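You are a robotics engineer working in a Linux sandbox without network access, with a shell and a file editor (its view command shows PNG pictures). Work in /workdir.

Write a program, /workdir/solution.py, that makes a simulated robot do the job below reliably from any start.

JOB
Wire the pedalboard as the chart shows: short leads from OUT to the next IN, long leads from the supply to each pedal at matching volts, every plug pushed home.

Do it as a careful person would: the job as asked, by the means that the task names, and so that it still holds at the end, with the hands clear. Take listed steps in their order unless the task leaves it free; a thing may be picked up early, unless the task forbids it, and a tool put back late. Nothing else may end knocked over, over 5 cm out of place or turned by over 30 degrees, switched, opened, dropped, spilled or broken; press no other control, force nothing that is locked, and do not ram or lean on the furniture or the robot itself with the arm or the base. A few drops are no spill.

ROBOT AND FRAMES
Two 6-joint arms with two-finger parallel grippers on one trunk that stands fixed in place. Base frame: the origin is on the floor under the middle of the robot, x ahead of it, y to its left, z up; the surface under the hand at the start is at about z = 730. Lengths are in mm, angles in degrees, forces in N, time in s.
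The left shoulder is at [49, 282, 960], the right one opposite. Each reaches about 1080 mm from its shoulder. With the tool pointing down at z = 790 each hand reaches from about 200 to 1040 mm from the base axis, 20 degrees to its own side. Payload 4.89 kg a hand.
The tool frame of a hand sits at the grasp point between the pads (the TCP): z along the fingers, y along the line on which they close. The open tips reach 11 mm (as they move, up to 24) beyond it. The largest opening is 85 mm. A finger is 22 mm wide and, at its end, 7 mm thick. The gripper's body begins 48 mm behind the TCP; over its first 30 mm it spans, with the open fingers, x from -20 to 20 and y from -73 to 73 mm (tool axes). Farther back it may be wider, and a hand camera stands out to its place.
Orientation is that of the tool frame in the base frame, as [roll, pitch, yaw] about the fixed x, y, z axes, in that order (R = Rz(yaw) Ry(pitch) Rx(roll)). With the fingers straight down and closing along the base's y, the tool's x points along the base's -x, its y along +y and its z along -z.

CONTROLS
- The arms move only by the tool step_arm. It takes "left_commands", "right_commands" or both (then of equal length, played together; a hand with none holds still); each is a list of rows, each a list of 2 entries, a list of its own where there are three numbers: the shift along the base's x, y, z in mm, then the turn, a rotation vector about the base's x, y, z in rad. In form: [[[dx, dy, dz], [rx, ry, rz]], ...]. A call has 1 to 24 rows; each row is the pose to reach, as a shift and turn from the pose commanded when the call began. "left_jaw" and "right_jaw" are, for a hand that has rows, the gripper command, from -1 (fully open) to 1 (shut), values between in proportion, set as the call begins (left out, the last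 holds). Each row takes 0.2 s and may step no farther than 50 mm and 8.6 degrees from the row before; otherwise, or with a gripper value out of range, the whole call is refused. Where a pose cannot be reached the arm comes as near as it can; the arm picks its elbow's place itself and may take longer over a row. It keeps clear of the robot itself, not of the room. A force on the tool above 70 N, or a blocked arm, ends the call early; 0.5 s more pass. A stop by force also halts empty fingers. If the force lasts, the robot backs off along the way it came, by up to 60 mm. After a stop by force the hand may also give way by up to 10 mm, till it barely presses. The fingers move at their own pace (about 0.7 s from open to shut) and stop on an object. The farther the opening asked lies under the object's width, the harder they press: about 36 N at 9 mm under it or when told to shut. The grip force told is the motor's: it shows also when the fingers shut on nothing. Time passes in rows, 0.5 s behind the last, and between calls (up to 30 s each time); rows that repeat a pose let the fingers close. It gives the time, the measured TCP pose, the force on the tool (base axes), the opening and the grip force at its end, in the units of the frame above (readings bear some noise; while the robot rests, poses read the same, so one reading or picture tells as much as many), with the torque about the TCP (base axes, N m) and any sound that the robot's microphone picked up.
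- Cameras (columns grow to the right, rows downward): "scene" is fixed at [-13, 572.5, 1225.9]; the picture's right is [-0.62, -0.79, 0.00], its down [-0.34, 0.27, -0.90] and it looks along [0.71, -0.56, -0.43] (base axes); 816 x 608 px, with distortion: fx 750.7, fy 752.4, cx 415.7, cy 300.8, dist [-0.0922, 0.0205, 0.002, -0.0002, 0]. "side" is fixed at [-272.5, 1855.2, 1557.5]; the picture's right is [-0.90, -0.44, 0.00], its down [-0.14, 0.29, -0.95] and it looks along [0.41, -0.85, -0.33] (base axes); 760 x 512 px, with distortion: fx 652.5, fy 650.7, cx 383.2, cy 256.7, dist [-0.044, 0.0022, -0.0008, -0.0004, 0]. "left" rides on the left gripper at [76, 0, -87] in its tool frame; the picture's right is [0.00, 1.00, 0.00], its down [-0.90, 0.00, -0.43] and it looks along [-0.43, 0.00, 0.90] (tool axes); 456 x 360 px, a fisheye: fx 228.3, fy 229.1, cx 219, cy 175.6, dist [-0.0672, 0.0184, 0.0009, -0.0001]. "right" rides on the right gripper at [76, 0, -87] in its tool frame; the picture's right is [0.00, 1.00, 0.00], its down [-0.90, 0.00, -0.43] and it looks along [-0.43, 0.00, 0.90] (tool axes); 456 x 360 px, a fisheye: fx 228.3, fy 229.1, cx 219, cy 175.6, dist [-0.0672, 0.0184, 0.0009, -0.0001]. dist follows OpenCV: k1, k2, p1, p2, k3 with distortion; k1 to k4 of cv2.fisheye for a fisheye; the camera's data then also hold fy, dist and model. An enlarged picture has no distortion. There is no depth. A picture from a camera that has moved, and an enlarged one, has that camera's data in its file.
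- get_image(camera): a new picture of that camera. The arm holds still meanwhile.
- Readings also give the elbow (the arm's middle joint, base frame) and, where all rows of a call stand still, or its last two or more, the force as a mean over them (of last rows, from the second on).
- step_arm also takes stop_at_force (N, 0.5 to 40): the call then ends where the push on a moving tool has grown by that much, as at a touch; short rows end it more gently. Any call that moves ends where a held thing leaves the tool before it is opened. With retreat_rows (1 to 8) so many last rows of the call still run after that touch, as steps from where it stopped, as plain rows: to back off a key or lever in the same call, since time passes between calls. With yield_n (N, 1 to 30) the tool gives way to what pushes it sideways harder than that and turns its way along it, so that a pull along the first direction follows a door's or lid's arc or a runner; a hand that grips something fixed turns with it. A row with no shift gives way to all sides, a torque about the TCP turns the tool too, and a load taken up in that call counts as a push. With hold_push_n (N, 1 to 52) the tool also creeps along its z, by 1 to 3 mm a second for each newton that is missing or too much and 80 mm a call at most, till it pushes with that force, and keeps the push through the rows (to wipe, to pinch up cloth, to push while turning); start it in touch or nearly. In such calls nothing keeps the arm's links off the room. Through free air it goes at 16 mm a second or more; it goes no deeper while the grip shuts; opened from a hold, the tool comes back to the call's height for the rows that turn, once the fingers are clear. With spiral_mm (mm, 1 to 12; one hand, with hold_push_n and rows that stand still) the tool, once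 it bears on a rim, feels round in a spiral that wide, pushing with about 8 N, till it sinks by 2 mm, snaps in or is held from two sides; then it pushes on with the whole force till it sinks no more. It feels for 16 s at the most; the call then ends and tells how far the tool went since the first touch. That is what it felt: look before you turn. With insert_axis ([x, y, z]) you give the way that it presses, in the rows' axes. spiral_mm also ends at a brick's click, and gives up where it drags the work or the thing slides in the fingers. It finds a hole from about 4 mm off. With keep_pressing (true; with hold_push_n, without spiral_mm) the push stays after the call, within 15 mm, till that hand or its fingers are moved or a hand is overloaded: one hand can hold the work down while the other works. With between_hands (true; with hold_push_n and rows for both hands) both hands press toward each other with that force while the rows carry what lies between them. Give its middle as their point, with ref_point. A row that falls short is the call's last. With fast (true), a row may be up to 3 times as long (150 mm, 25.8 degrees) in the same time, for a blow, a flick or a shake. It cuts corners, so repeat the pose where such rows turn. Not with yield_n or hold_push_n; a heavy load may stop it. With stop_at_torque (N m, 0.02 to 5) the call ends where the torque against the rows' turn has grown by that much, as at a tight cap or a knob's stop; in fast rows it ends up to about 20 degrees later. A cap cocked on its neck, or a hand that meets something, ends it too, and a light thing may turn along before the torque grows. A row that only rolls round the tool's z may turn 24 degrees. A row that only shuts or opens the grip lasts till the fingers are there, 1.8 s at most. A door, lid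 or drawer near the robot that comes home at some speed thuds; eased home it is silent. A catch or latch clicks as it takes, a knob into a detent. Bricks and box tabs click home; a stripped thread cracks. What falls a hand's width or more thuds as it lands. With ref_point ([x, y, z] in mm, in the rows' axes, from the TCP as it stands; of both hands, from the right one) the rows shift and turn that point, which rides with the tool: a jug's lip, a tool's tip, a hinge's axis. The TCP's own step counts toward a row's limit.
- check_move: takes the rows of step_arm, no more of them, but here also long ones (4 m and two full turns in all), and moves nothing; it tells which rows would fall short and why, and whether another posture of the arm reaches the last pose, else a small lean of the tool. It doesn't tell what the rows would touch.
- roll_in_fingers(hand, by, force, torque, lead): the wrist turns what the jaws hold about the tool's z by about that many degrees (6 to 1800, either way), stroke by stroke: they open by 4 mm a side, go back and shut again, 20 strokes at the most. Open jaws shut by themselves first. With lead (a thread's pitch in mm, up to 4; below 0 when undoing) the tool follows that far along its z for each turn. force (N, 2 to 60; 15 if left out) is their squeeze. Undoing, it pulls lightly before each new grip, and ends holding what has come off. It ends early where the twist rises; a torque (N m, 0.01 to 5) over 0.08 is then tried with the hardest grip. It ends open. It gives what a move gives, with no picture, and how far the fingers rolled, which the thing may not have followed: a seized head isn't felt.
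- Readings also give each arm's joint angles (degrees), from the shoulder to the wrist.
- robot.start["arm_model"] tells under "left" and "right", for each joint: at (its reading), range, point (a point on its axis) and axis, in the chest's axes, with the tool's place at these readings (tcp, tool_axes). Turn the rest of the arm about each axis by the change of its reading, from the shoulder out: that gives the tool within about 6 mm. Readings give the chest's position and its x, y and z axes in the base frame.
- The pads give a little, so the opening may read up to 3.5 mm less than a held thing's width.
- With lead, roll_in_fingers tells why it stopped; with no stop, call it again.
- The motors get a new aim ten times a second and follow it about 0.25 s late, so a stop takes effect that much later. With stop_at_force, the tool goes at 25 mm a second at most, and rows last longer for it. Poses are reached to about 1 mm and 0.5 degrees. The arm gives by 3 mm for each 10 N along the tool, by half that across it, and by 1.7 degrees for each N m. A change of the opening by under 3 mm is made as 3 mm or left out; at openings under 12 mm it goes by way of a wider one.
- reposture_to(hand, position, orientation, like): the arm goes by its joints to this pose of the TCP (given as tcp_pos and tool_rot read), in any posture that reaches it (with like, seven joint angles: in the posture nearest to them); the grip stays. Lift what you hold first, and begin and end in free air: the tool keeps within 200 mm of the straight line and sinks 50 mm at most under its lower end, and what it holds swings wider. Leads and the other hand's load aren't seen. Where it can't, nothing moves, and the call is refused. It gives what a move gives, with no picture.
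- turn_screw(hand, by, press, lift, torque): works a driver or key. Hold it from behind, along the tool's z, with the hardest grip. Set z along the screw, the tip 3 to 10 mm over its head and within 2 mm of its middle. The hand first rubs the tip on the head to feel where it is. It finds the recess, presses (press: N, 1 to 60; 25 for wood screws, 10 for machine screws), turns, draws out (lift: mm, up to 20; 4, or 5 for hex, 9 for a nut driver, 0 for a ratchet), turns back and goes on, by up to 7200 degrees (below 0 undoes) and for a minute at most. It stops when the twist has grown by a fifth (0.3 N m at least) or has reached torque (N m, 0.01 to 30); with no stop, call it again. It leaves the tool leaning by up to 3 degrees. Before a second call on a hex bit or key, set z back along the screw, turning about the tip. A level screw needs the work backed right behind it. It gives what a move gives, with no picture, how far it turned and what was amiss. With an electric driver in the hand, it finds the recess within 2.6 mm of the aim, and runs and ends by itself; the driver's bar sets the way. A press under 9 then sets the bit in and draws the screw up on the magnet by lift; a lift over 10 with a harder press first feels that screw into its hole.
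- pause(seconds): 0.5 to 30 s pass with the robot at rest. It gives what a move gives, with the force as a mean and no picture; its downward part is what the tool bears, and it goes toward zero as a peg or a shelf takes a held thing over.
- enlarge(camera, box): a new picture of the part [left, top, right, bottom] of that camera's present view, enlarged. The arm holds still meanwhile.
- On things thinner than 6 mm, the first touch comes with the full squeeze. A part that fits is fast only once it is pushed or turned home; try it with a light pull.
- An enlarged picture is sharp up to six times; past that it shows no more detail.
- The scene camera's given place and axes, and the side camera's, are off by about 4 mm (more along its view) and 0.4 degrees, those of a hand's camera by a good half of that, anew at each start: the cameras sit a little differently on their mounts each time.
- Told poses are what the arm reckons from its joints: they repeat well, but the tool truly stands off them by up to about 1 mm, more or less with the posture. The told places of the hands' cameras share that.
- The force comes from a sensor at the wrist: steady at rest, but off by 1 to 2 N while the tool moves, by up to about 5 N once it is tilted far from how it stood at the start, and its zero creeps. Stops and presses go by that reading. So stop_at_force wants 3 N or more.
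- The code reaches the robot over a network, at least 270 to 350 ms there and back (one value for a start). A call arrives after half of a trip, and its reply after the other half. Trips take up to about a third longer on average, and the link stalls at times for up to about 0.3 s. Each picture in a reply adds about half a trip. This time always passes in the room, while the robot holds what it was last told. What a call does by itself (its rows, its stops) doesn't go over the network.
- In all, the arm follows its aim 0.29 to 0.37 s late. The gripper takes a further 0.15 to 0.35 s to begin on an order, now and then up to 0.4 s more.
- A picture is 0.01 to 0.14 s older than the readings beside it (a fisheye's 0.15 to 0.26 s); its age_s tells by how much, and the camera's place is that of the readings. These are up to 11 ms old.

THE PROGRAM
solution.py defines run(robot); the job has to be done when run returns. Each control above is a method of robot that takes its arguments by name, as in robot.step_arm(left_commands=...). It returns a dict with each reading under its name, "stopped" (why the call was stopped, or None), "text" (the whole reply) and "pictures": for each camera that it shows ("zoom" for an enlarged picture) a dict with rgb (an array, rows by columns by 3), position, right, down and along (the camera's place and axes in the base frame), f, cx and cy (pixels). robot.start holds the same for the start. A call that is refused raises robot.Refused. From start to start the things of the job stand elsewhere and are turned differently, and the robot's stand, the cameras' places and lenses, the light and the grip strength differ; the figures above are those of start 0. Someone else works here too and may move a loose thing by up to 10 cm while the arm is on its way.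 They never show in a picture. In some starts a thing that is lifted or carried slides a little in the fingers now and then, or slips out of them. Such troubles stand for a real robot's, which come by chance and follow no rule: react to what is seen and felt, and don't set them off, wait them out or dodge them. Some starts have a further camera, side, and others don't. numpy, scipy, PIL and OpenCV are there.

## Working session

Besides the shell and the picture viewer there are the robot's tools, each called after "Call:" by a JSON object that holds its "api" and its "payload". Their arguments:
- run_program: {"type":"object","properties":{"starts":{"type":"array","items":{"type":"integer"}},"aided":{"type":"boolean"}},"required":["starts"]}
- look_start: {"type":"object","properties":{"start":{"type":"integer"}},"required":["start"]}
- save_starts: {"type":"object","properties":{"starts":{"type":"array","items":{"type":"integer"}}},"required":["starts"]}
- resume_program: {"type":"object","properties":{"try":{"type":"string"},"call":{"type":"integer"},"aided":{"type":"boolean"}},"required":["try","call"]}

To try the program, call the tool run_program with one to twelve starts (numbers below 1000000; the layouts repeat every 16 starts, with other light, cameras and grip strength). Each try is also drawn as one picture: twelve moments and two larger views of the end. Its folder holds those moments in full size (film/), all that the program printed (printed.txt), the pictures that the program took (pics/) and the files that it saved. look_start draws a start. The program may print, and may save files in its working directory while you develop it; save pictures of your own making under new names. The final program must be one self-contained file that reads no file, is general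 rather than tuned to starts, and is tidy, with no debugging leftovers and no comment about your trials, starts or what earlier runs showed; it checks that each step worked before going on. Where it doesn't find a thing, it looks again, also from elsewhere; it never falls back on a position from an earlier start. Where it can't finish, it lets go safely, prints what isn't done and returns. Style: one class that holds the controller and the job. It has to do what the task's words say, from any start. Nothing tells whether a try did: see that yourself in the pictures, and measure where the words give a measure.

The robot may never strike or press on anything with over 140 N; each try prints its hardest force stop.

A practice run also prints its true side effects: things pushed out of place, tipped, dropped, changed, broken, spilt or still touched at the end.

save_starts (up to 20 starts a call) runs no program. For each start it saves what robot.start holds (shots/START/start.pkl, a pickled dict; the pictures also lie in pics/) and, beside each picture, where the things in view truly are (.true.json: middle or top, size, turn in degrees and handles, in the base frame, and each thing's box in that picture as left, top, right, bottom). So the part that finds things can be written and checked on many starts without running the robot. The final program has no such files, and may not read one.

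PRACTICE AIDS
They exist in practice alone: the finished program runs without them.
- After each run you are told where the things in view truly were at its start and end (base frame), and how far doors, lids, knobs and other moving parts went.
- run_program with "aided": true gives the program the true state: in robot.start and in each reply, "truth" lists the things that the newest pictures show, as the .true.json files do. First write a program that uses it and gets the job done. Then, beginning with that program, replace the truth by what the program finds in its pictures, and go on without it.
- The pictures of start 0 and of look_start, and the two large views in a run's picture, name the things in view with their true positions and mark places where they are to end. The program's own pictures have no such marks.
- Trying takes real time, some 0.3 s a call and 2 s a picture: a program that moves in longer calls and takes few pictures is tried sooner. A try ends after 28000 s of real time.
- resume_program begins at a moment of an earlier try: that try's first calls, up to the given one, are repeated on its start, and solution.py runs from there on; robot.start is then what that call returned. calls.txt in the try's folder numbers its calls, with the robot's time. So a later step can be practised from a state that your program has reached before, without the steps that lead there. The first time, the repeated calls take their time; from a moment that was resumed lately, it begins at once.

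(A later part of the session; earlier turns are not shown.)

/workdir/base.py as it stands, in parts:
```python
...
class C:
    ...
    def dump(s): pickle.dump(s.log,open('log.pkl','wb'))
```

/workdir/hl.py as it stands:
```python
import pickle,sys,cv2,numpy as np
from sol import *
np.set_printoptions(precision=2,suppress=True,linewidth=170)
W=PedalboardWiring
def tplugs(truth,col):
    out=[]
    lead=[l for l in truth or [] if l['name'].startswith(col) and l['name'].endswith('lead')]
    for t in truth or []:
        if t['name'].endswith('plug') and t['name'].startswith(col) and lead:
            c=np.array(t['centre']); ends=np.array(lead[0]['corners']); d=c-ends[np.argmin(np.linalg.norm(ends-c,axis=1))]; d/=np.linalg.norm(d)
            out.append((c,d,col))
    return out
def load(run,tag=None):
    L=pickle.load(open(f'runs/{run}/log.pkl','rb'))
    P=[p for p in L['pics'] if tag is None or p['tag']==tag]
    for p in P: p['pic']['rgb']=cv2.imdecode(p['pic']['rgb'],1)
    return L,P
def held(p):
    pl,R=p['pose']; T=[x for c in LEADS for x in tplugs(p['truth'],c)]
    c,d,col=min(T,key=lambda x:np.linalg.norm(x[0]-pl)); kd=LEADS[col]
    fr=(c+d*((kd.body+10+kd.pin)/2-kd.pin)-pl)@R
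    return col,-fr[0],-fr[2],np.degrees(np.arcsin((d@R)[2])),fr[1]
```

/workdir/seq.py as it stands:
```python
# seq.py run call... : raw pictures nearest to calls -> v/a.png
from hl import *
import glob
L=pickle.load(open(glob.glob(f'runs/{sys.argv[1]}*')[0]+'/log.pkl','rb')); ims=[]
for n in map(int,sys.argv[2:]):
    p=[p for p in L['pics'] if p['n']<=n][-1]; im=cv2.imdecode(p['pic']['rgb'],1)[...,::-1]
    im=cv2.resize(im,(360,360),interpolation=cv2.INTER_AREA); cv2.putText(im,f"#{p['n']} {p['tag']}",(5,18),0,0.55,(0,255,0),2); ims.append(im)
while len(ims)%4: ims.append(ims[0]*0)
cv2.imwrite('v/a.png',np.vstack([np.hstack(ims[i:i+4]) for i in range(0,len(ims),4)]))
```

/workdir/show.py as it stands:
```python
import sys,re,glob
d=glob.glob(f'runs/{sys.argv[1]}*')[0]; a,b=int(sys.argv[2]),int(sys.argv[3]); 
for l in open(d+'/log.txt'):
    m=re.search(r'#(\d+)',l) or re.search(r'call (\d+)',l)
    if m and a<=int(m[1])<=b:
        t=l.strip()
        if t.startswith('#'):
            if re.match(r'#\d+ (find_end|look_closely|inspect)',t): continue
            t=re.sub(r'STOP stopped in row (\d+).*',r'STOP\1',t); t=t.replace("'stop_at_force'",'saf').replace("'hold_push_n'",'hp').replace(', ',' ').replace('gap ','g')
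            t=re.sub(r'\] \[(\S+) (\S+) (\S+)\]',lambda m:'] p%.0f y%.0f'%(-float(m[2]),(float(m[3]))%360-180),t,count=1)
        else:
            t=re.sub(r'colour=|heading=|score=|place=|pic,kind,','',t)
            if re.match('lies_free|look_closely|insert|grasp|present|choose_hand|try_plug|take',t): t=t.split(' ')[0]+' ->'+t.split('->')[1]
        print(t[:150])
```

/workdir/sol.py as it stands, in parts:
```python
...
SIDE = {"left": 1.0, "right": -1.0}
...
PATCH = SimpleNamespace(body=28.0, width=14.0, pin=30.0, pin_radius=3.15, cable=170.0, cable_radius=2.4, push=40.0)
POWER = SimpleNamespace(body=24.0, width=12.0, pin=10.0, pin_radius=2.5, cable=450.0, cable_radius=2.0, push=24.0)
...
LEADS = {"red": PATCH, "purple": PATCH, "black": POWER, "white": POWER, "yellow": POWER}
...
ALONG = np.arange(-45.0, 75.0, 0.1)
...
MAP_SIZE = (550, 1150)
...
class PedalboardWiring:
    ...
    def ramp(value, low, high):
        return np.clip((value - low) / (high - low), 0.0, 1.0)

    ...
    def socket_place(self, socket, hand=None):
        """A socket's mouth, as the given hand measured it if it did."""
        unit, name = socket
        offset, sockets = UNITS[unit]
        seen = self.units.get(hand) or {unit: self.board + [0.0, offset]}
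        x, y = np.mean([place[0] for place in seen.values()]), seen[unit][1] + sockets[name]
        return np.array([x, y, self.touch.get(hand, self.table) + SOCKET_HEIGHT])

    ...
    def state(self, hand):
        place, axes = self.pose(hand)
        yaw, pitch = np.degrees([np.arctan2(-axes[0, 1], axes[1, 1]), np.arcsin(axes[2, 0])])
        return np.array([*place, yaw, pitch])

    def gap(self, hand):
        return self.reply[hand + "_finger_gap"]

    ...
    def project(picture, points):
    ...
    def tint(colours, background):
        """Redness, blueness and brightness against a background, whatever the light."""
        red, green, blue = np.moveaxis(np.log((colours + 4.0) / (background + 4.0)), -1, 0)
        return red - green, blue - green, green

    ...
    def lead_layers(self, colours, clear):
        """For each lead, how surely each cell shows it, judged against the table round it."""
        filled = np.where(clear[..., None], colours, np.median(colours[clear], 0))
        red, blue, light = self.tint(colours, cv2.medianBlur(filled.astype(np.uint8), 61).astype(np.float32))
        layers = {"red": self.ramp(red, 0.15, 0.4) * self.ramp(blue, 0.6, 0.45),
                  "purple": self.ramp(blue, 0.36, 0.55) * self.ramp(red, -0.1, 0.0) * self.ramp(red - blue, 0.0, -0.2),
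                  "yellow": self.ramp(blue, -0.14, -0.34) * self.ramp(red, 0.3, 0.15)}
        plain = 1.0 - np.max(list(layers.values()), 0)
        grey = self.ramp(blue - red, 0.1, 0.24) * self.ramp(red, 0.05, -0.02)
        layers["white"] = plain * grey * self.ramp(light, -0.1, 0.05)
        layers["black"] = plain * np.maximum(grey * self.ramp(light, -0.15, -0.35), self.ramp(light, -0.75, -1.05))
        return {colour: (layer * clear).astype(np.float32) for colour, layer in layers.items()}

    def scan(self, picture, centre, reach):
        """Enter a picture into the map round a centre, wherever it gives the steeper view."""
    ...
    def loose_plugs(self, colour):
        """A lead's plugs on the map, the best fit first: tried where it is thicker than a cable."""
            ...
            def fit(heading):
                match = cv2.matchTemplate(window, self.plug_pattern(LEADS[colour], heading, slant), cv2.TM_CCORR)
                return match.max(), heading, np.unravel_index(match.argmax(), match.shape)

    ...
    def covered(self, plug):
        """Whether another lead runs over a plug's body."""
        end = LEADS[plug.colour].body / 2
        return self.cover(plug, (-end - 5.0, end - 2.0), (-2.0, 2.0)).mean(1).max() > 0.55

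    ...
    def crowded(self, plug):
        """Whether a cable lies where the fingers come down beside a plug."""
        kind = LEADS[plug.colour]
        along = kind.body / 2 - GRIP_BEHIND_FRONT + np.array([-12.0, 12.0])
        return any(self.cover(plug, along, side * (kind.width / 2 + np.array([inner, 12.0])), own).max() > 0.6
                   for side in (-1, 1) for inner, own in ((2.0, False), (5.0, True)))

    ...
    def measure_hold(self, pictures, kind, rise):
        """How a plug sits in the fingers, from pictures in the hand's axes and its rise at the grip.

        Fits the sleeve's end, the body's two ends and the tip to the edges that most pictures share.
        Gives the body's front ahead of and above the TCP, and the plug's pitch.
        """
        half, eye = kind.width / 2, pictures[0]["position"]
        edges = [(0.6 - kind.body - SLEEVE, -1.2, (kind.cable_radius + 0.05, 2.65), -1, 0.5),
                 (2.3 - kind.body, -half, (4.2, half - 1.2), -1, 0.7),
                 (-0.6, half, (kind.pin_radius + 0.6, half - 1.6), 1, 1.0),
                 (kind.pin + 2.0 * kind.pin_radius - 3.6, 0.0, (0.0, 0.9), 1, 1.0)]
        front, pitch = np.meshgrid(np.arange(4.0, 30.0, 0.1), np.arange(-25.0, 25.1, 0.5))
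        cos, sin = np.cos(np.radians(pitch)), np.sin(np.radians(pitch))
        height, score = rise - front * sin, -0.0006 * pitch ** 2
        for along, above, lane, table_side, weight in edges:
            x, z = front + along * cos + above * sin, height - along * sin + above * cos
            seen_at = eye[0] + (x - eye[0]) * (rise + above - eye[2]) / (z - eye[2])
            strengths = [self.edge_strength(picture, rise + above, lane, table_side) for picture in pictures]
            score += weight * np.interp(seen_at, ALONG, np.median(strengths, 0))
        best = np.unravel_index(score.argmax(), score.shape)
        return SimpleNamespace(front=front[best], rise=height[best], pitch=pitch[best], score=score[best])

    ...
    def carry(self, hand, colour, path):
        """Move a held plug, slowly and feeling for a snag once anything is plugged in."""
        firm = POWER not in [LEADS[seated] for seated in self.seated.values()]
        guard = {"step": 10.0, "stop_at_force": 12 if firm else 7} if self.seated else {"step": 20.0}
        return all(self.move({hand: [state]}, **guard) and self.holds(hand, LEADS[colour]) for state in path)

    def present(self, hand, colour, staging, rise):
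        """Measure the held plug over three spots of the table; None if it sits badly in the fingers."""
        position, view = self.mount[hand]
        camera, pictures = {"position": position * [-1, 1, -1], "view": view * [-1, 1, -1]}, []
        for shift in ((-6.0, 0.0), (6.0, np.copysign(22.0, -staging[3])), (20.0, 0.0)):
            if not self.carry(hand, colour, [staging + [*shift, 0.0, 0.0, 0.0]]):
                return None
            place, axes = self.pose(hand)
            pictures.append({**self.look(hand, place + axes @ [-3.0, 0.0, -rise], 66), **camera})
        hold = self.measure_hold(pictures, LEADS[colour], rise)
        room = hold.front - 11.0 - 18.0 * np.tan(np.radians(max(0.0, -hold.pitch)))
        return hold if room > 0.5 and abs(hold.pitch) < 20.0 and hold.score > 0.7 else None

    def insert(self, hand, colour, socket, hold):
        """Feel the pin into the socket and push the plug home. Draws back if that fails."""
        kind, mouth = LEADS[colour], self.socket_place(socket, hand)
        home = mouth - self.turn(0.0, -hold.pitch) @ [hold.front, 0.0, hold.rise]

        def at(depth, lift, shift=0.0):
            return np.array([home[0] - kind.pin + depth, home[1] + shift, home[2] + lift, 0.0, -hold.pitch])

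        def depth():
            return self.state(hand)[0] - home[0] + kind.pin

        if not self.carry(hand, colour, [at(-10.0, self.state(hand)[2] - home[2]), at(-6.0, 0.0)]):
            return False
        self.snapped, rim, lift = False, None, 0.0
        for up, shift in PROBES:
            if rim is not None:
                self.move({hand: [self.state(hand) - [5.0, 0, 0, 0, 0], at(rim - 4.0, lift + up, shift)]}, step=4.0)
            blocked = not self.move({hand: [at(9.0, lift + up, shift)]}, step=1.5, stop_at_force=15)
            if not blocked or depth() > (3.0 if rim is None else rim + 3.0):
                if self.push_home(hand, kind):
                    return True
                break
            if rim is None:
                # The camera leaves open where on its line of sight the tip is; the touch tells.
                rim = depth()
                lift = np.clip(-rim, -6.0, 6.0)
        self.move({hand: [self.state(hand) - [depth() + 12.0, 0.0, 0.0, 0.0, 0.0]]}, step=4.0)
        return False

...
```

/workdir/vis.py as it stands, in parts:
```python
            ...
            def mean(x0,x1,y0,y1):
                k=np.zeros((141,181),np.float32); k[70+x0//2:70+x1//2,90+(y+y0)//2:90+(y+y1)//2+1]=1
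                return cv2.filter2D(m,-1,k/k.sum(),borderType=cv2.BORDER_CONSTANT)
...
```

```bash
cd /workdir; python3 show.py 021_start141 172 222 | grep -v "^#.*\(grasp\|choose\)" | cut -c1-135 | head -50; echo; python3 show.py 021_start142 147 182 | grep -v "^#.*\(grasp\|choose\)" | cut -c1-135
```

```text
choose_hand -> left #173
look_closely -> {red 102.00 1.02 [512.1,229.0]} #175
lies_free -> True #175
grasp -> -18.60 #178
crossed ({red 102.00 1.02 [512.1,229.0]}) -> False #178
take -> (left,-18.60) #178
#179 draw_out l [512.7 225.3 817.4] p-0 y102 F [-0.2 -0.2 -0.1] g14.0 gf 25.8
#180 draw_out l [512.7 225.2 817.3] p-0 y102 F [-0.3 -0.2 -0.4] g14.0 gf 25.9
#182 draw_out l [512.6 226.0 970.6] p-0 y102 F [-0.2 0.0 -0.7] g14.0 gf 25.5
#183 draw_out l [543.7 70.5 969.3] p0 y50 F [0.1 0.3 -0.1] g14.0 gf 25.6
#184 draw_out l [543.3 70.6 969.5] p0 y50 F [-0.2 0.1 -0.2] g14.0 gf 25.7
draw_out (left,red,[593.1,181.0,817.8,50.0,0.0],1) -> True #184
#185 present l [587.0 181.5 817.2] p-0 y50 F [-0.6 0.2 0.1] g14.0 gf 25.9
#187 present l [599.1 158.3 817.9] p0 y50 F [-1.0 0.3 0.5] g14.0 gf 25.8
#189 present l [613.5 181.0 817.7] p-0 y50 F [-0.7 -0.5 0.2] g14.0 gf 25.6
measure_hold ((pic,pic,pic),kind,-18.60) -> {front=11.80 rise=-17.78 pitch=-4.00 1.38} #190 TRUE front 15.6 rise -22.8 pitch -12.4
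present -> None #190
#191 lay_down l [582.6 180.7 817.9] p-0 y50 F [0.3 0.2 0.4] g14.0 gf 25.6 {saf: 8}
#192 lay_down l [583.2 181.1 775.6] p0 y50 F [0.6 -0.3 2.7] g14.0 gf 25.6 {saf: 5} STOP12
#193 lay_down l [583.0 181.3 774.6] p-0 y50 F [-0.4 0.4 -0.2] g23.2 gf 0.0
#194 lay_down l [582.9 181.1 847.9] p-0 y50 F [-0.7 0.1 0.3] g23.2 gf 0.1
lay_down (left,kind) -> None #194
try_plug -> False #194
TRY (red,(DRIVE,OUT),1,1) call 194 t 377.1
find_end (red,1) -> {red 38.00 0.98 [584.1,177.0]} #199
lies_free -> True #199
choose_hand -> left #201
look_closely -> {red 34.00 0.90 [587.1,179.0]} #203
lies_free -> True #203
grasp -> -16.20 #206
crossed ({red 34.00 0.90 [587.1,179.0]}) -> False #206
take -> (left,-16.20) #206
#207 draw_out l [584.5 176.7 817.7] p0 y34 F [-0.1 -0.3 0.2] g19.2 gf 25.8
#208 draw_out l [584.4 176.8 817.5] p0 y34 F [-0.1 0.1 0.2] g19.2 gf 25.9
#210 draw_out l [583.2 177.2 970.3] p-0 y34 F [-0.3 -0.4 0.1] g19.2 gf 25.9
#211 draw_out l [542.8 71.1 969.7] p0 y50 F [0.3 -0.3 -0.2] g19.2 gf 26.0
#212 draw_out l [542.9 71.1 969.8] p0 y50 F [0.3 -0.1 -0.2] g19.2 gf 25.9
draw_out (left,red,[593.1,181.0,817.8,50.0,0.0],1) -> True #212
#213 present l [587.2 180.6 817.8] p-0 y50 F [-0.5 -0.2 0.7] g18.3 gf 26.6
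#215 present l [599.2 159.5 817.4] p-0 y50 F [-0.5 0.5 0.2] g18.3 gf 25.3
#217 present l [613.2 180.5 818.2] p0 y50 F [-0.5 0.1 -0.3] g18.3 gf 25.6
measure_hold ((pic,pic,pic),kind,-16.20) -> {front=17.80 rise=-18.06 pitch=6.00 1.33} #218 TRUE front 15.6 rise -15.6 pitch 6.7
present -> {front=17.80 rise=-18.06 pitch=6.00 1.33} #218
#219 insert l [664.0 181.8 817.9] p-6 y0 F [-0.6 -0.2 0.7] g14.0 gf 25.4
#220 insert l [667.3 180.7 787.0] p-6 y0 F [-0.5 0.0 0.2] g14.0 gf 25.7
#221 insert l [677.3 180.7 787.2] p-6 y0 F [-1.6 -0.4 -0.2] g14.0 gf 25.7 {saf: 15} STOP12
#222 push_home l [692.9 180.1 779.6] p-4 y0 F [-25.3 1.0 -8.4] g14.0 gf 25.8 {hp: 40.0}

grasp -> -20.80 #149
crossed ({red -140.00 1.05 [522.7,94.3]}) -> True #149
#150 take l [525.3 97.2 763.9] p-0 y-140 F [-0.1 0.3 -0.4] g14.0 gf 43.2 {saf: 12}
#151 take l [555.2 121.2 763.8] p0 y-140 F [-1.1 0.0 -0.2] g14.0 gf 43.2 {saf: 12}
take -> (left,-20.80) #151
#152 draw_out l [554.6 121.7 817.6] p-0 y-140 F [-0.3 0.4 -0.2] g14.3 gf 43.2 {saf: 12}
#153 draw_out l [555.5 121.0 818.2] p0 y-140 F [-0.1 0.5 -0.5] g14.3 gf 42.4 {saf: 12}
#154 draw_out l [555.5 120.9 818.2] p0 y-140 F [-0.2 0.3 -0.4] g14.3 gf 42.9 {saf: 12}
draw_out (left,red,[593.7,68.3,817.9,-50.0,0.0],-1) -> True #154
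#155 present l [588.1 68.7 818.0] p-0 y-50 F [-0.1 1.1 -0.4] g14.0 gf 42.9 {saf: 12}
#157 present l [599.1 90.3 817.5] p0 y-50 F [0.0 0.2 0.0] g14.0 gf 42.8 {saf: 12}
#159 present l [613.9 67.9 817.7] p0 y-50 F [0.2 0.5 -0.5] g14.0 gf 42.5 {saf: 12}
measure_hold ((pic,pic,pic),kind,-20.80) -> {front=20.30 rise=-22.75 pitch=5.50 1.57} #160 TRUE front 19.9 rise -15.6 pitch -31.1
present -> {front=20.30 rise=-22.75 pitch=5.50 1.57} #160
#161 insert l [661.6 123.3 818.0] p-6 y0 F [-0.6 0.0 0.1] g14.0 gf 42.8 {saf: 12}
#162 insert l [664.8 123.5 791.3] p-6 y0 F [-0.1 0.4 0.4] g14.0 gf 42.8 {saf: 12}
#163 insert l [680.6 123.2 792.1] p-6 y0 F [-1.9 0.8 1.5] g14.0 gf 43.4 {saf: 15}
#164 push_home l [705.1 122.8 789.8] p-4 y-0 F [-36.6 0.3 3.9] g14.0 gf 42.8 {hp: 40.0}
#165 push_home l [712.2 122.8 786.5] p-3 y-0 F [-51.3 2.3 1.4] g14.0 gf 42.7 {hp: 50.0}
#166 push_home l [710.9 124.1 791.9] p-6 y0 F [-1.2 0.6 0.2] g14.0 gf 43.1 {hp: 2}
push_home (left,kind) -> False #166
#167 insert l [659.9 123.5 791.8] p-6 y-0 F [0.6 0.6 1.0] g14.0 gf 42.7
insert -> False #167
#168 try_plug l [659.6 123.4 817.4] p-6 y-0 F [-0.2 0.6 -0.3] g14.0 gf 43.3 {saf: 12}
#169 present l [587.7 68.3 818.5] p0 y-50 F [0.6 1.7 -0.5] g14.0 gf 43.1 {saf: 12}
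#171 present l [600.0 90.6 817.9] p-0 y-50 F [-0.3 0.2 0.1] g14.0 gf 42.6 {saf: 12}
#173 present l [613.6 68.3 817.7] p-0 y-50 F [0.3 1.5 0.0] g14.0 gf 42.8 {saf: 12}
measure_hold ((pic,pic,pic),kind,-20.80) -> {front=15.90 rise=-17.09 pitch=-13.50 1.52} #174 TRUE front 4.9 rise -6.7 pitch -88.2
present -> {front=15.90 rise=-17.09 pitch=-13.50 1.52} #174
#175 insert l [672.6 123.4 817.2] p14 y-0 F [-0.5 -0.3 -0.3] g14.0 gf 42.7 {saf: 12}
#176 insert l [676.0 123.4 791.9] p14 y-0 F [-0.3 0.1 0.2] g14.0 gf 42.8 {saf: 12}
#177 insert l [691.1 123.6 791.0] p14 y0 F [-0.6 0.1 -0.2] g14.0 gf 43.0 {saf: 15}
#178 push_home l [713.0 123.2 790.7] p14 y0 F [-40.3 4.8 9.3] g14.0 gf 42.6 {hp: 40.0}
#179 push_home l [713.0 123.2 790.8] p15 y0 F [-46.9 6.3 10.7] g14.0 gf 42.4 {hp: 50.0}
#180 push_home l [712.8 123.3 790.6] p14 y0 F [-3.7 -0.4 0.3] g14.0 gf 42.0 {hp: 2}
push_home (left,kind) -> False #180
#181 insert l [671.3 122.9 790.4] p14 y0 F [0.3 0.2 -0.1] g14.0 gf 42.7
insert -> False #181
#182 try_plug l [671.0 123.1 818.1] p14 y0 F [-0.3 0.3 -0.7] g14.0 gf 42.9 {saf: 12}
```

```bash
cd /workdir; python3 seq.py 021_start142 146 156 160 174; cp v/a.png v/b.png; python3 seq.py 021_start141 175 186 190 218; python3 -c "
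import cv2,numpy as np
cv2.imwrite('v/a.png',np.vstack([cv2.imread('v/b.png'),cv2.imread('v/a.png')]))"; python3 show.py 021_start142 147 149 | cut -c1-130;python3 show.py 021_start141 222 232 | cut -c1-130 | head -14
```

```text
#147 grasp l [525.5 97.1 818.9] p-0 y-140 F [-0.4 0.4 0.2] g22.8 gf 0.0
#148 grasp l [525.6 97.4 759.1] p-0 y-140 F [-0.3 0.6 0.4] g22.8 gf 0.0 {saf: 4}
#149 grasp l [525.6 97.4 759.2] p-0 y-140 F [-0.3 0.7 0.7] g14.0 gf 43.2
grasp -> -20.80 #149
crossed ({red -140.00 1.05 [522.7,94.3]}) -> True #149
#222 push_home l [692.9 180.1 779.6] p-4 y0 F [-25.3 1.0 -8.4] g14.0 gf 25.8 {hp: 40.0}
#223 push_home l [712.1 179.9 788.2] p-3 y0 F [-50.1 3.8 11.4] g14.0 gf 26.0 {hp: 50.0}
#224 push_home l [711.2 180.4 786.6] p-5 y0 F [-4.9 0.7 1.4] g14.0 gf 25.6 {hp: 2}
push_home (left,kind) -> False #224
#225 insert l [663.2 180.4 787.0] p-6 y0 F [0.4 0.3 0.3] g14.0 gf 26.0
insert -> False #225
#226 try_plug l [662.7 180.7 817.5] p-6 y0 F [-0.4 0.2 0.0] g14.0 gf 25.8
#227 present l [586.6 180.9 818.2] p-0 y50 F [-0.4 -0.1 0.2] g14.0 gf 25.5
#229 present l [599.4 159.2 817.2] p-0 y50 F [-0.5 -0.1 0.4] g14.0 gf 25.8
#231 present l [613.1 180.9 818.6] p-0 y50 F [-0.4 -0.4 0.2] g14.0 gf 25.3
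measure_hold ((pic,pic,pic),kind,-16.20) -> {front=4.00 rise=-14.51 pitch=-25.00 0.59} #232 TRUE front -1.9 rise -6.1 pitch -39.3
present -> None #232
```

View /workdir/v/a.png

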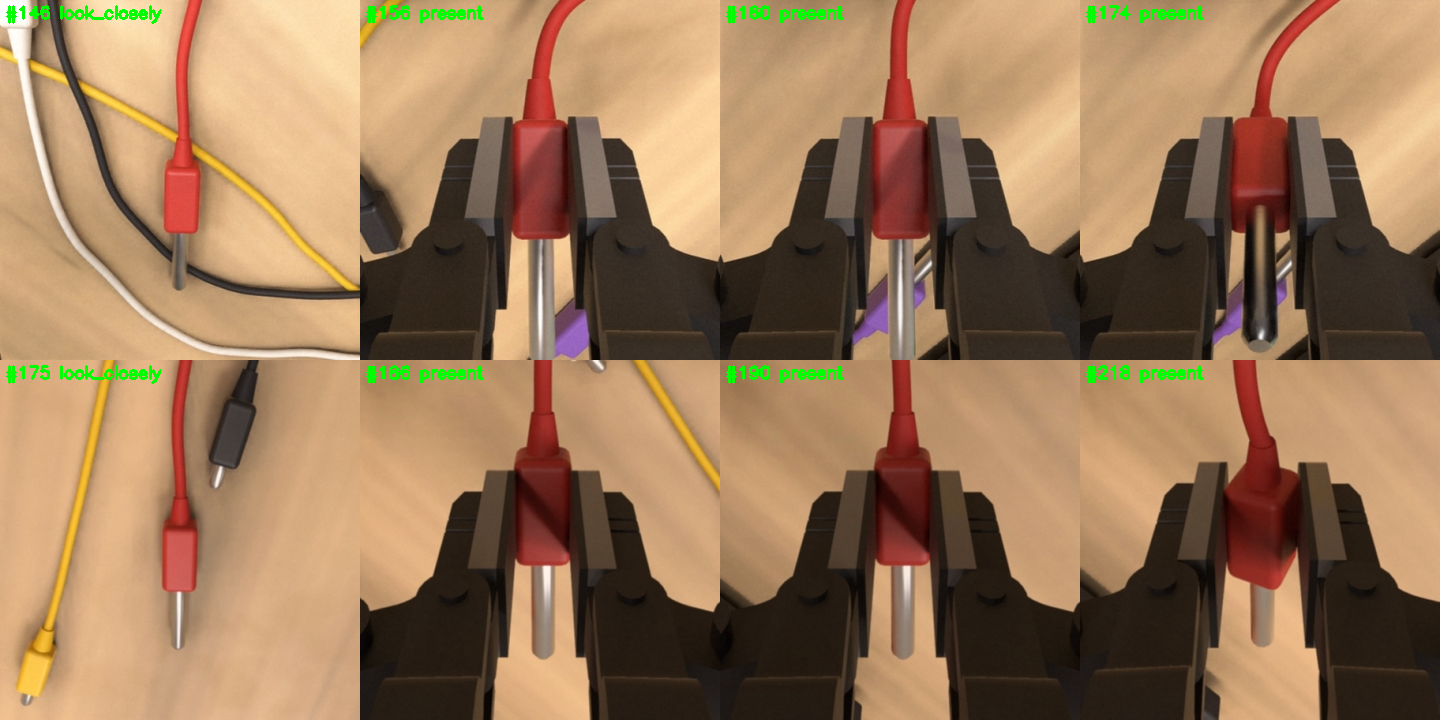

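```bash
cd /workdir; cat > t24.py <<'E'
from hl import *
import glob
D=[]
for d in sorted(glob.glob('runs/01[5-79]*')+glob.glob('runs/02*')):
    try: L=pickle.load(open(d+'/log.pkl','rb'))
    except Exception: continue
    P=[p for p in L['pics'] if p['tag']=='present']
    for h in L.get('holds',[]):
        ps=[p for p in P if p['n']<=h['n']][-3:]
        if not ps[-1]['truth']: continue
        pos,view=L['mount'][ps[0]['cam']]
        pics=[{**p['pic'],'position':pos*[-1,1,-1],'view':view*[-1,1,-1]} for p in ps]
        D.append(dict(run=d[5:],n=h['n'],pics=pics,rise=h['rise'],width=h['width'],true=held(ps[-1]),out=h['out']))
pickle.dump(D,open('holds.pkl','wb')); print(len(D))
E
python3 t24.py; cat > t25.py <<'E'
from hl import *
import inspect as I,textwrap,sol
src=textwrap.dedent(I.getsource(W.measure_hold))
src=src.replace("    for along, above","    parts=[]\n    for along, above").replace("        score += weight * np.interp(seen_at, ALONG, np.median(strengths, 0))","        parts.append(np.interp(seen_at, ALONG, np.median(strengths, 0))); score += weight*parts[-1]").replace("score=score[best])","score=score[best],parts=np.array([p[best] for p in parts]))")
for a in sys.argv[1:]: x,y=a.split('=>'); assert x in src; src=src.replace(x,y)
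ns={}; exec(src,vars(sol),ns); w=W.__new__(W); R=[]
for d in pickle.load(open('holds.pkl','rb')):
    kd=PATCH if d['width']==14 else POWER
    h=ns['measure_hold'](w,[dict(p,rgb=cv2.imdecode(p['rgb'],1)) for p in d['pics']],kd,d['rise']); _,f,r,p,_=d['true']
    tip=lambda f,r,p: r-kd.pin*np.sin(np.radians(p))
    R.append((kd is PATCH,tip(h.front,h.rise,h.pitch)-tip(f,r,p),h.pitch,p,h.score,*h.parts,d['run'][-6:],d['n']))
for k in (True,False):
    A=np.array([r[1:9] for r in R if r[0]==k]); bad=(abs(A[:,0])>3)|(abs(A[:,1]-A[:,2])>9)
    print('patch' if k else 'power',len(A),'good pct 0,1,5,50 of score,parts'); print(np.percentile(A[~bad][:,3:],[0,1,5,50],axis=0)); print('pitch',np.percentile(A[~bad][:,2],[0,1,5,50,95,99,100]))
    for r,b in zip([r for r in R if r[0]==k],bad):
        if b: print('  bad',np.array(r[1:9]),r[9:])
E
python3 t25.py
```

```text
468
patch 187 good pct 0,1,5,50 of score,parts
[[1.34 0.01 0.04 0.02 0.01]
 [1.4  0.09 0.39 0.23 0.23]
 [1.78 0.24 0.59 0.57 0.29]
 [2.19 0.72 0.85 0.82 0.52]]
pitch [-12.38  -6.24  -1.62   0.2    8.61   9.27  10.71]
  bad [-4.94  6.    8.71  2.01  0.8   0.71  0.68  0.46] ('tart52', 145)
  bad [-4.09  0.5   3.31  1.67  0.77  0.5   0.47  0.47] ('rt1021', 216)
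  bad [-3.43 -0.5  -3.31  2.24  0.61  0.64  0.92  0.57] ('art105', 108)
  bad [-14.79 -25.   -39.35   0.59   0.45   0.01   0.72   0.02] ('art141', 232)
  bad [-25.53   5.5  -31.08   1.57   0.11   0.86   0.92   0.01] ('art142', 160)
  bad [-33.34 -13.5  -88.22   1.53   0.02   0.01   0.95   0.68] ('art142', 174)
power 281 good pct 0,1,5,50 of score,parts
[[1.08 0.16 0.13 0.01 0.28]
 [1.17 0.29 0.15 0.19 0.37]
 [1.31 0.34 0.28 0.24 0.39]
 [2.23 0.72 0.91 0.73 0.53]]
pitch [-15.43  -4.93  -2.75   0.     2.68   2.92   8.38]
  bad [ -9.5    1.5  -26.37   2.05   0.91   0.84   0.5    0.51] ('tart49', 307)
  bad [ -4.02  -7.5  -25.     2.     0.76   0.88   0.61   0.42] ('tart50', 332)
  bad [-24.43   6.   -63.06   2.57   0.96   0.97   0.91   0.52] ('tart50', 450)
  bad [-16.14   0.   -49.15   1.5    0.34   0.87   0.24   0.49] ('tart55', 347)
  bad [-12.63   1.5  -37.05   1.64   0.28   0.78   0.6    0.36] ('tart61', 550)
  bad [-3.   -7.5  -2.6   1.33  0.37  0.83  0.07  0.53] ('tart61', 833)
  bad [-3.42 -6.5  -2.79  1.35  0.33  0.84  0.08  0.54] ('tart61', 847)
  bad [ -8.13   0.   -21.45   1.62   0.49   0.91   0.25   0.49] ('tart62', 428)
  bad [ -5.77  -0.5  -15.38   2.47   0.92   0.97   0.9    0.43] ('rt1010', 433)
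  bad [-21.52  -0.5  -74.42   2.45   0.94   0.98   0.9    0.4 ] ('rt1013', 344)
  bad [ -5.45   0.5  -12.67   1.48   0.23   0.87   0.32   0.43] ('art101', 331)
  bad [ -4.73   1.   -16.26   1.37   0.31   0.66   0.35   0.4 ] ('art110', 394)
  bad [ -8.18   0.   -21.66   1.48   0.39   0.9    0.26   0.39] ('art113', 395)
  bad [ -5.66   1.   -13.31   2.49   0.97   0.98   0.87   0.45] ('art114', 435)
  bad [ -9.     5.5  -14.44   1.45   0.25   0.76   0.26   0.55] ('art142', 445)
```

```bash
cd /workdir; cat >> t25.py <<'E'
print('rejected:')
for r in R:
    e=min(max(r[5],r[6]),r[8])
    if e<0.25: print(r[0],np.array(r[1:9]),r[9:])
E
python3 t25.py | sed -n '/rejected/,$p'
```

```text
rejected:
True [1.54 4.   5.04 1.76 0.8  0.87 0.57 0.19] ('tart55', 189)
True [0.59 1.5  0.1  1.79 0.75 0.86 0.58 0.24] ('rt1013', 202)
True [-2.11  5.    0.2   1.6   0.76  0.84  0.63  0.01] ('art104', 153)
True [0.89 1.   3.81 1.41 0.01 0.04 0.79 0.59] ('art114', 209)
True [-14.79 -25.   -39.35   0.59   0.45   0.01   0.72   0.02] ('art141', 232)
True [-25.53   5.5  -31.08   1.57   0.11   0.86   0.92   0.01] ('art142', 160)
True [-33.34 -13.5  -88.22   1.53   0.02   0.01   0.95   0.68] ('art142', 174)
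```

```bash
cd /workdir; python3 - <<'E'
s=open('sol.py').read()
def rep(a,b):
    global s
    assert s.count(a)==1,(s.count(a),a)
    s=s.replace(a,b)
rep('''        Gives the body's front ahead of and above the TCP, and the plug's pitch.
''','''        Gives the body's front ahead of and above the TCP, the plug's pitch, and whether the fit is sure.
''')
rep('''        height, score = rise - front * sin, -0.0006 * pitch ** 2
''','''        height, score, fits = rise - front * sin, -0.0006 * pitch ** 2, []
''')
rep('''            score += weight * np.interp(seen_at, ALONG, np.median(strengths, 0))
        best = np.unravel_index(score.argmax(), score.shape)
        return SimpleNamespace(front=front[best], rise=height[best], pitch=pitch[best], score=score[best])
''','''            fits.append(np.interp(seen_at, ALONG, np.median(strengths, 0)))
            score += weight * fits[-1]
        best = np.unravel_index(score.argmax(), score.shape)
        sleeve, shoulder, _, tip = (fit[best] for fit in fits)
        sure = score[best] > 0.7 and min(max(sleeve, shoulder), tip) > 0.1
        return SimpleNamespace(front=front[best], rise=height[best], pitch=pitch[best], sure=sure)
''')
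rep("abs(hold.pitch) < 20.0 and hold.score > 0.7 else None","abs(hold.pitch) < 20.0 and hold.sure else None")
rep('''        kind, mouth = LEADS[colour], self.socket_place(socket, hand)
        home = mouth''','''        kind, mouth, gap = LEADS[colour], self.socket_place(socket, hand), self.gap(hand)
        home = mouth''')
rep('''        if not self.carry(hand, colour, [at(-10.0, self.state(hand)[2] - home[2]), at(-6.0, 0.0)]):
            return False
''','''        approach = [at(-10.0, self.state(hand)[2] - home[2]), at(-6.0, 0.0)]
        if not self.carry(hand, colour, approach) or abs(self.gap(hand) - gap) > 1.0:
            return False
''')
open('sol.py','w').write(s)
E
python3 show.py 021_start113 324 378 | grep -v "^#" | cut -c1-150 | head -40; python3 top.py 021_start113 324 333 352 371; python3 seq.py 021_start113 333 350 369 380
```

```text
try_plug -> True #324
TRY (white,(DELAY,18 V),1,0) call 324 t 635.3
find_end (white,1) -> {white 86.00 0.86 [533.0,227.6]} #329
lies_free -> True #329
choose_hand -> left #331
look_closely -> None #333
take -> None #333
try_plug -> False #333
TRY (white,(DELAY,18 V),1,1) call 333 t 647.5
find_end (white,1) -> None #348
plan_pull (white,[576.0,256.6],[578.0,257.6],0.00,[369.1,123.3]) -> [445.8,147.3] #348
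choose_hand -> left #350
pinch (left,white,[576.0,256.6],-10.27) -> False #352
pull (white,None,1,([576.0,256.6],-10.27),[578.0,257.6],[369.1,123.3]) -> None #352
lay_better (white,None,1,[369.1,123.3],1) -> None #352
take -> None #352
try_plug -> False #352
TRY (white,(DELAY,18 V),1,2) call 352 t 669.7
find_end (white,1) -> None #367
plan_pull (white,[546.0,256.6],[577.0,256.6],0.00,[369.1,123.3]) -> [416.7,150.8] #367
choose_hand -> left #369
pinch (left,white,[546.0,256.6],0.12) -> False #371
pull (white,None,1,([546.0,256.6],0.12),[577.0,256.6],[369.1,123.3]) -> None #371
lay_better (white,None,1,[369.1,123.3],2) -> None #371
take -> None #371
try_plug -> False #371
TRY (white,(DELAY,18 V),1,3) call 371 t 691.0
find_end (white,1) -> {white 86.00 0.99 [533.0,227.6]} #376
lies_free -> True #376
choose_hand -> left #378
```

View /workdir/v/top.png

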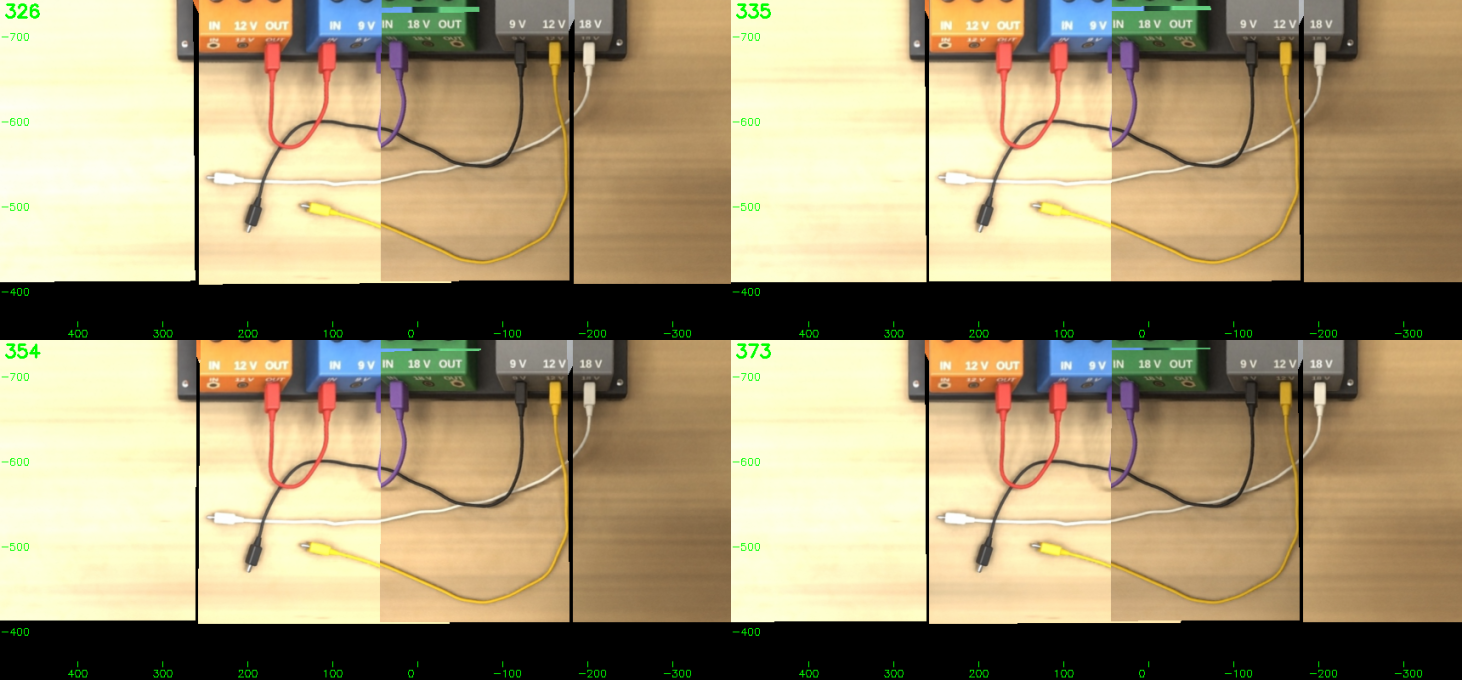

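```bash
cd /workdir; cat > t26.py <<'E'
from hl import *
import glob
rows=[]
for d in sorted(glob.glob('runs/01[5-9]*')+glob.glob('runs/02*')):
    try: L=pickle.load(open(d+'/log.pkl','rb'))
    except Exception: continue
    for h in SIDE:
        M=np.array([np.median(cv2.imdecode(p['pic']['rgb'],1)[::8,::8],(0,1)) for p in L['pics'] if p['cam']==h and p['tag'] in('look_closely','find_end','clear_front')][:40])
        if len(M): rows.append((M[:,1].max(),d[5:],h,M[M[:,1].argmax()],M[M[:,1].argmin()]))
rows.sort(key=lambda r:-r[0]); print(len(rows))
for r in rows[:10]+rows[-3:]: print(r[1:])
print('darkest',sorted([(r[4][1],r[1],r[2],r[4]) for r in rows],key=lambda r:r[0])[:4])
L,P=load('021_start113')
for n in (326,327,333,335,336,373,374,380):
    p=[p for p in P if p['n']==n][0]; pic=p['pic']; u,v=W.project(pic,np.array([533,228,741.])).astype(int); im=pic['rgb']
    if 0<u<im.shape[1] and 0<v<im.shape[0]: print(n,p['tag'],'plug',im[v-1:v+2,u-1:u+2].mean((0,1)),'table',np.median(im[max(0,v-40):v+40,max(0,u-40):u+40],(0,1)),np.median(im,(0,1)))
E
python3 t26.py
```

```text
118
('020_start109', 'left', array([255., 255., 225.]), array([227., 200., 162.]))
('021_start113', 'left', array([255., 255., 223.]), array([220., 192., 147.]))
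('016_start55', 'left', array([254., 253., 199.]), array([212., 181., 134.]))
('018_start1013', 'left', array([254., 253., 194.]), array([206., 164., 116.]))
('018_start1012', 'left', array([254., 244., 177.]), array([203., 163., 115.]))
('020_start108', 'left', array([254., 244., 181.]), array([222., 185., 133.]))
('021_start112', 'left', array([255., 242., 182.]), array([200., 165., 120.]))
('020_start106', 'left', array([254., 238., 181.]), array([204., 167., 124.]))
('016_start63', 'right', array([253., 236., 183.]), array([181., 151., 109.]))
('018_start1016', 'left', array([254., 236., 182.]), array([203., 170., 128.]))
('020_start103', 'right', array([172., 140., 104.]), array([120.,  96.,  65.]))
('017_start61', 'right', array([164., 126.,  91.]), array([132.,  98.,  66.]))
('021_start141', 'right', array([144., 119.,  92.]), array([96., 76., 54.]))
darkest [(np.float64(76.0), '021_start141', 'right', array([96., 76., 54.])), (np.float64(96.0), '020_start103', 'right', array([120.,  96.,  65.])), (np.float64(98.0), '017_start61', 'right', array([132.,  98.,  66.])), (np.float64(101.0), '016_start61', 'right', array([134., 101.,  68.]))]
326 find_end plug [253.44 254.44 254.78] table [254. 248. 196.] [253. 224. 173.]
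333 look_closely plug [254.56 254.56 254.56] table [254. 245. 198.] [255. 255. 217.]
335 find_end plug [254.67 254.22 253.78] table [255. 254. 207.] [254. 237. 184.]
373 find_end plug [254.33 254.67 254.89] table [254. 234. 184.] [246. 212. 164.]
380 look_closely plug [254.33 254.33 254.33] table [224. 200. 159.] [253. 224. 177.]
```

View /workdir/v/a.png

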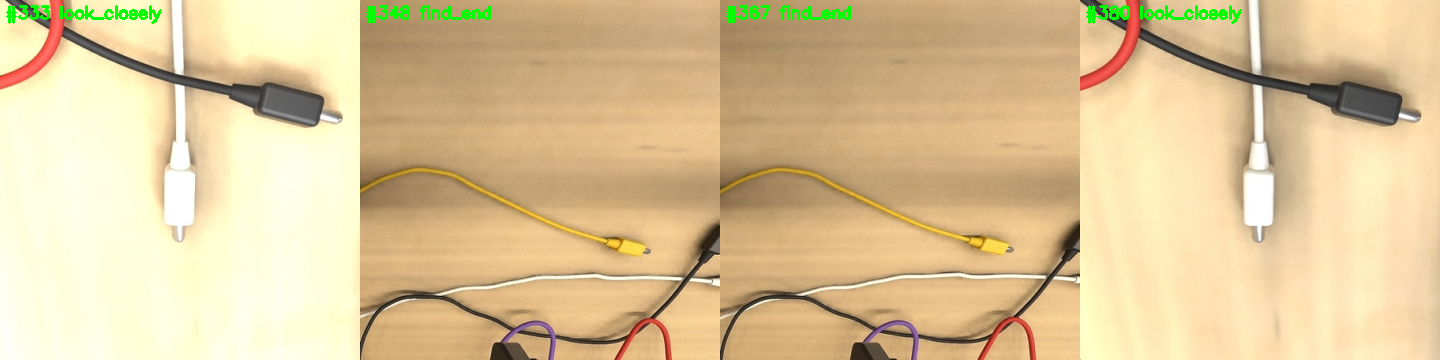

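```bash
cd /workdir; python3 - <<'E'
s=open('sol.py').read()
def rep(a,b):
    global s
    assert s.count(a)==1,(s.count(a),a)
    s=s.replace(a,b)
rep('''        red, blue, light = self.tint(colours, cv2.medianBlur(filled.astype(np.uint8), 61).astype(np.float32))
''','''        table = cv2.medianBlur(filled.astype(np.uint8), 61).astype(np.float32)
        red, blue, light = self.tint(colours, table)
''')
rep('''        layers["white"] = plain * grey * self.ramp(light, -0.1, 0.05)
''','''        # In an overexposed picture only the blue channel tells white from wood.
        glaring = self.ramp((colours - table)[..., 2] / np.maximum(255.0 - table[..., 2], 20.0), 0.5, 0.85)
        layers["white"] = plain * np.maximum(grey * self.ramp(light, -0.1, 0.05), glaring)
''')
open('sol.py','w').write(s)
E
cat > t27.py <<'E'
from hl import *
import sol_v7,glob
gain=float(sys.argv[1])
def mk(cls,L,p):
    w=cls.__new__(cls); w.board=L['board']; w.units=L['units']; w.touch=L['touch']; w.table=L['table']; w.seated=p['seated']
    w.layers={c:np.zeros(MAP_SIZE,np.float32) for c in LEADS}; w.slant=np.zeros((*MAP_SIZE,2),np.float32); w.quality=np.zeros(MAP_SIZE,np.float32); return w
for run in sys.argv[2:]:
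    L,P=load(run,'look_closely'); out=[]
    for p in P:
        pl=p['pose'][0]; T=[x for c in LEADS for x in tplugs(p['truth'],c)]
        c,d,col=min(T,key=lambda x:np.linalg.norm(x[0][:2]-pl[:2])); row=col[0]
        pic=dict(p['pic'],rgb=np.clip(p['pic']['rgb']*gain,0,255).astype(np.uint8))
        for cls in (sol_v7.PedalboardWiring,W):
            w=mk(cls,L,p); w.scan(pic,pl[:2],130); q=min(w.loose_plugs(col),default=None,key=lambda s:np.linalg.norm(s.place-c[:2]))
            row+=' -' if q is None or np.linalg.norm(q.place-c[:2])>20 else ' %.2f%s%s'%(q.score,'C'*int(w.covered(q)),'c'*int(w.crowded(q)))
        out.append(row+'(%d)'%np.median(pic['rgb'][...,2]))
    print(run[-4:],'|'.join(out))
E
python3 t27.py 1 021_start113 020_start109 016_start55 021_start141; python3 t27.py 1.12 021_start113 020_start109 016_start55
```

```text
t113 r 1.04 1.04(182)|r 1.03c 1.03c(164)|p 1.01c 1.01c(147)|p 1.05 1.05(100)|b 0.99 0.99(92)|y 1.04 1.04(99)|w 0.91c 0.91c(102)|w - 0.87(217)|w 0.91 0.91(177)|b 0.99 0.99(205)|y 1.01 1.01(181)
t109 r 1.05 1.05(196)|r 1.04c 1.04c(171)|p 1.02 1.02(162)|p 1.04 1.04(133)|w 1.00 1.00(130)|b 0.97 0.97(121)|y 1.04 1.04(140)|y 1.03 1.03(192)|w 0.95 0.95(184)|b 0.99 0.99(202)
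rt55 r 1.04 1.04(154)|r 1.03c 1.03c(145)|p 1.01c 1.01c(134)|p 1.03 1.03(119)|w 0.98 0.98(122)|b 0.96 0.96(101)|y 1.02 1.02(112)|y 1.03 1.03(175)|w 0.96 0.96(174)|b 0.98 0.98(179)
t141 r 1.02 1.02(128)|r 0.89 0.89(104)|r 0.98c 0.98c(112)|r 1.02 1.02(119)|r 1.01c 1.01c(100)|p 1.01c 1.01c(117)|p 1.04c 1.04c(67)|b 0.99 0.99(70)|y 1.03c 1.03c(72)|w 1.03 1.03(67)|w 0.98c 0.98c(115)|b 0.99 0.99(124)|y 1.03 1.03(128)
t113 r 1.04 1.04(203)|r 1.03c 1.03c(183)|p 1.02c 1.02c(164)|p 1.05 1.05(112)|b 0.99 0.99(103)|y 1.04 1.04(110)|w 0.91c 0.91c(114)|w - 0.79(243)|w 0.85 0.90(198)|b 0.77 0.77(229)|y 0.99 0.99(202)
t109 r 1.04 1.04(219)|r 1.04c 1.04c(191)|p 1.02 1.02(181)|p 1.04 1.04(148)|w 1.00 1.00(145)|b 0.97 0.97(135)|y 1.04 1.04(156)|y 0.98 0.98(215)|w - 0.93(206)|b 0.76 0.76(226)
rt55 r 1.03 1.03(172)|r 1.03c 1.03c(162)|p 1.01c 1.01c(150)|p 1.03 1.03(133)|w 0.98 0.98(136)|b 0.97 0.97(113)|y 1.02 1.02(125)|y 0.98 0.98(196)|w 0.70 0.91(194)|b 0.83 0.83(200)
```

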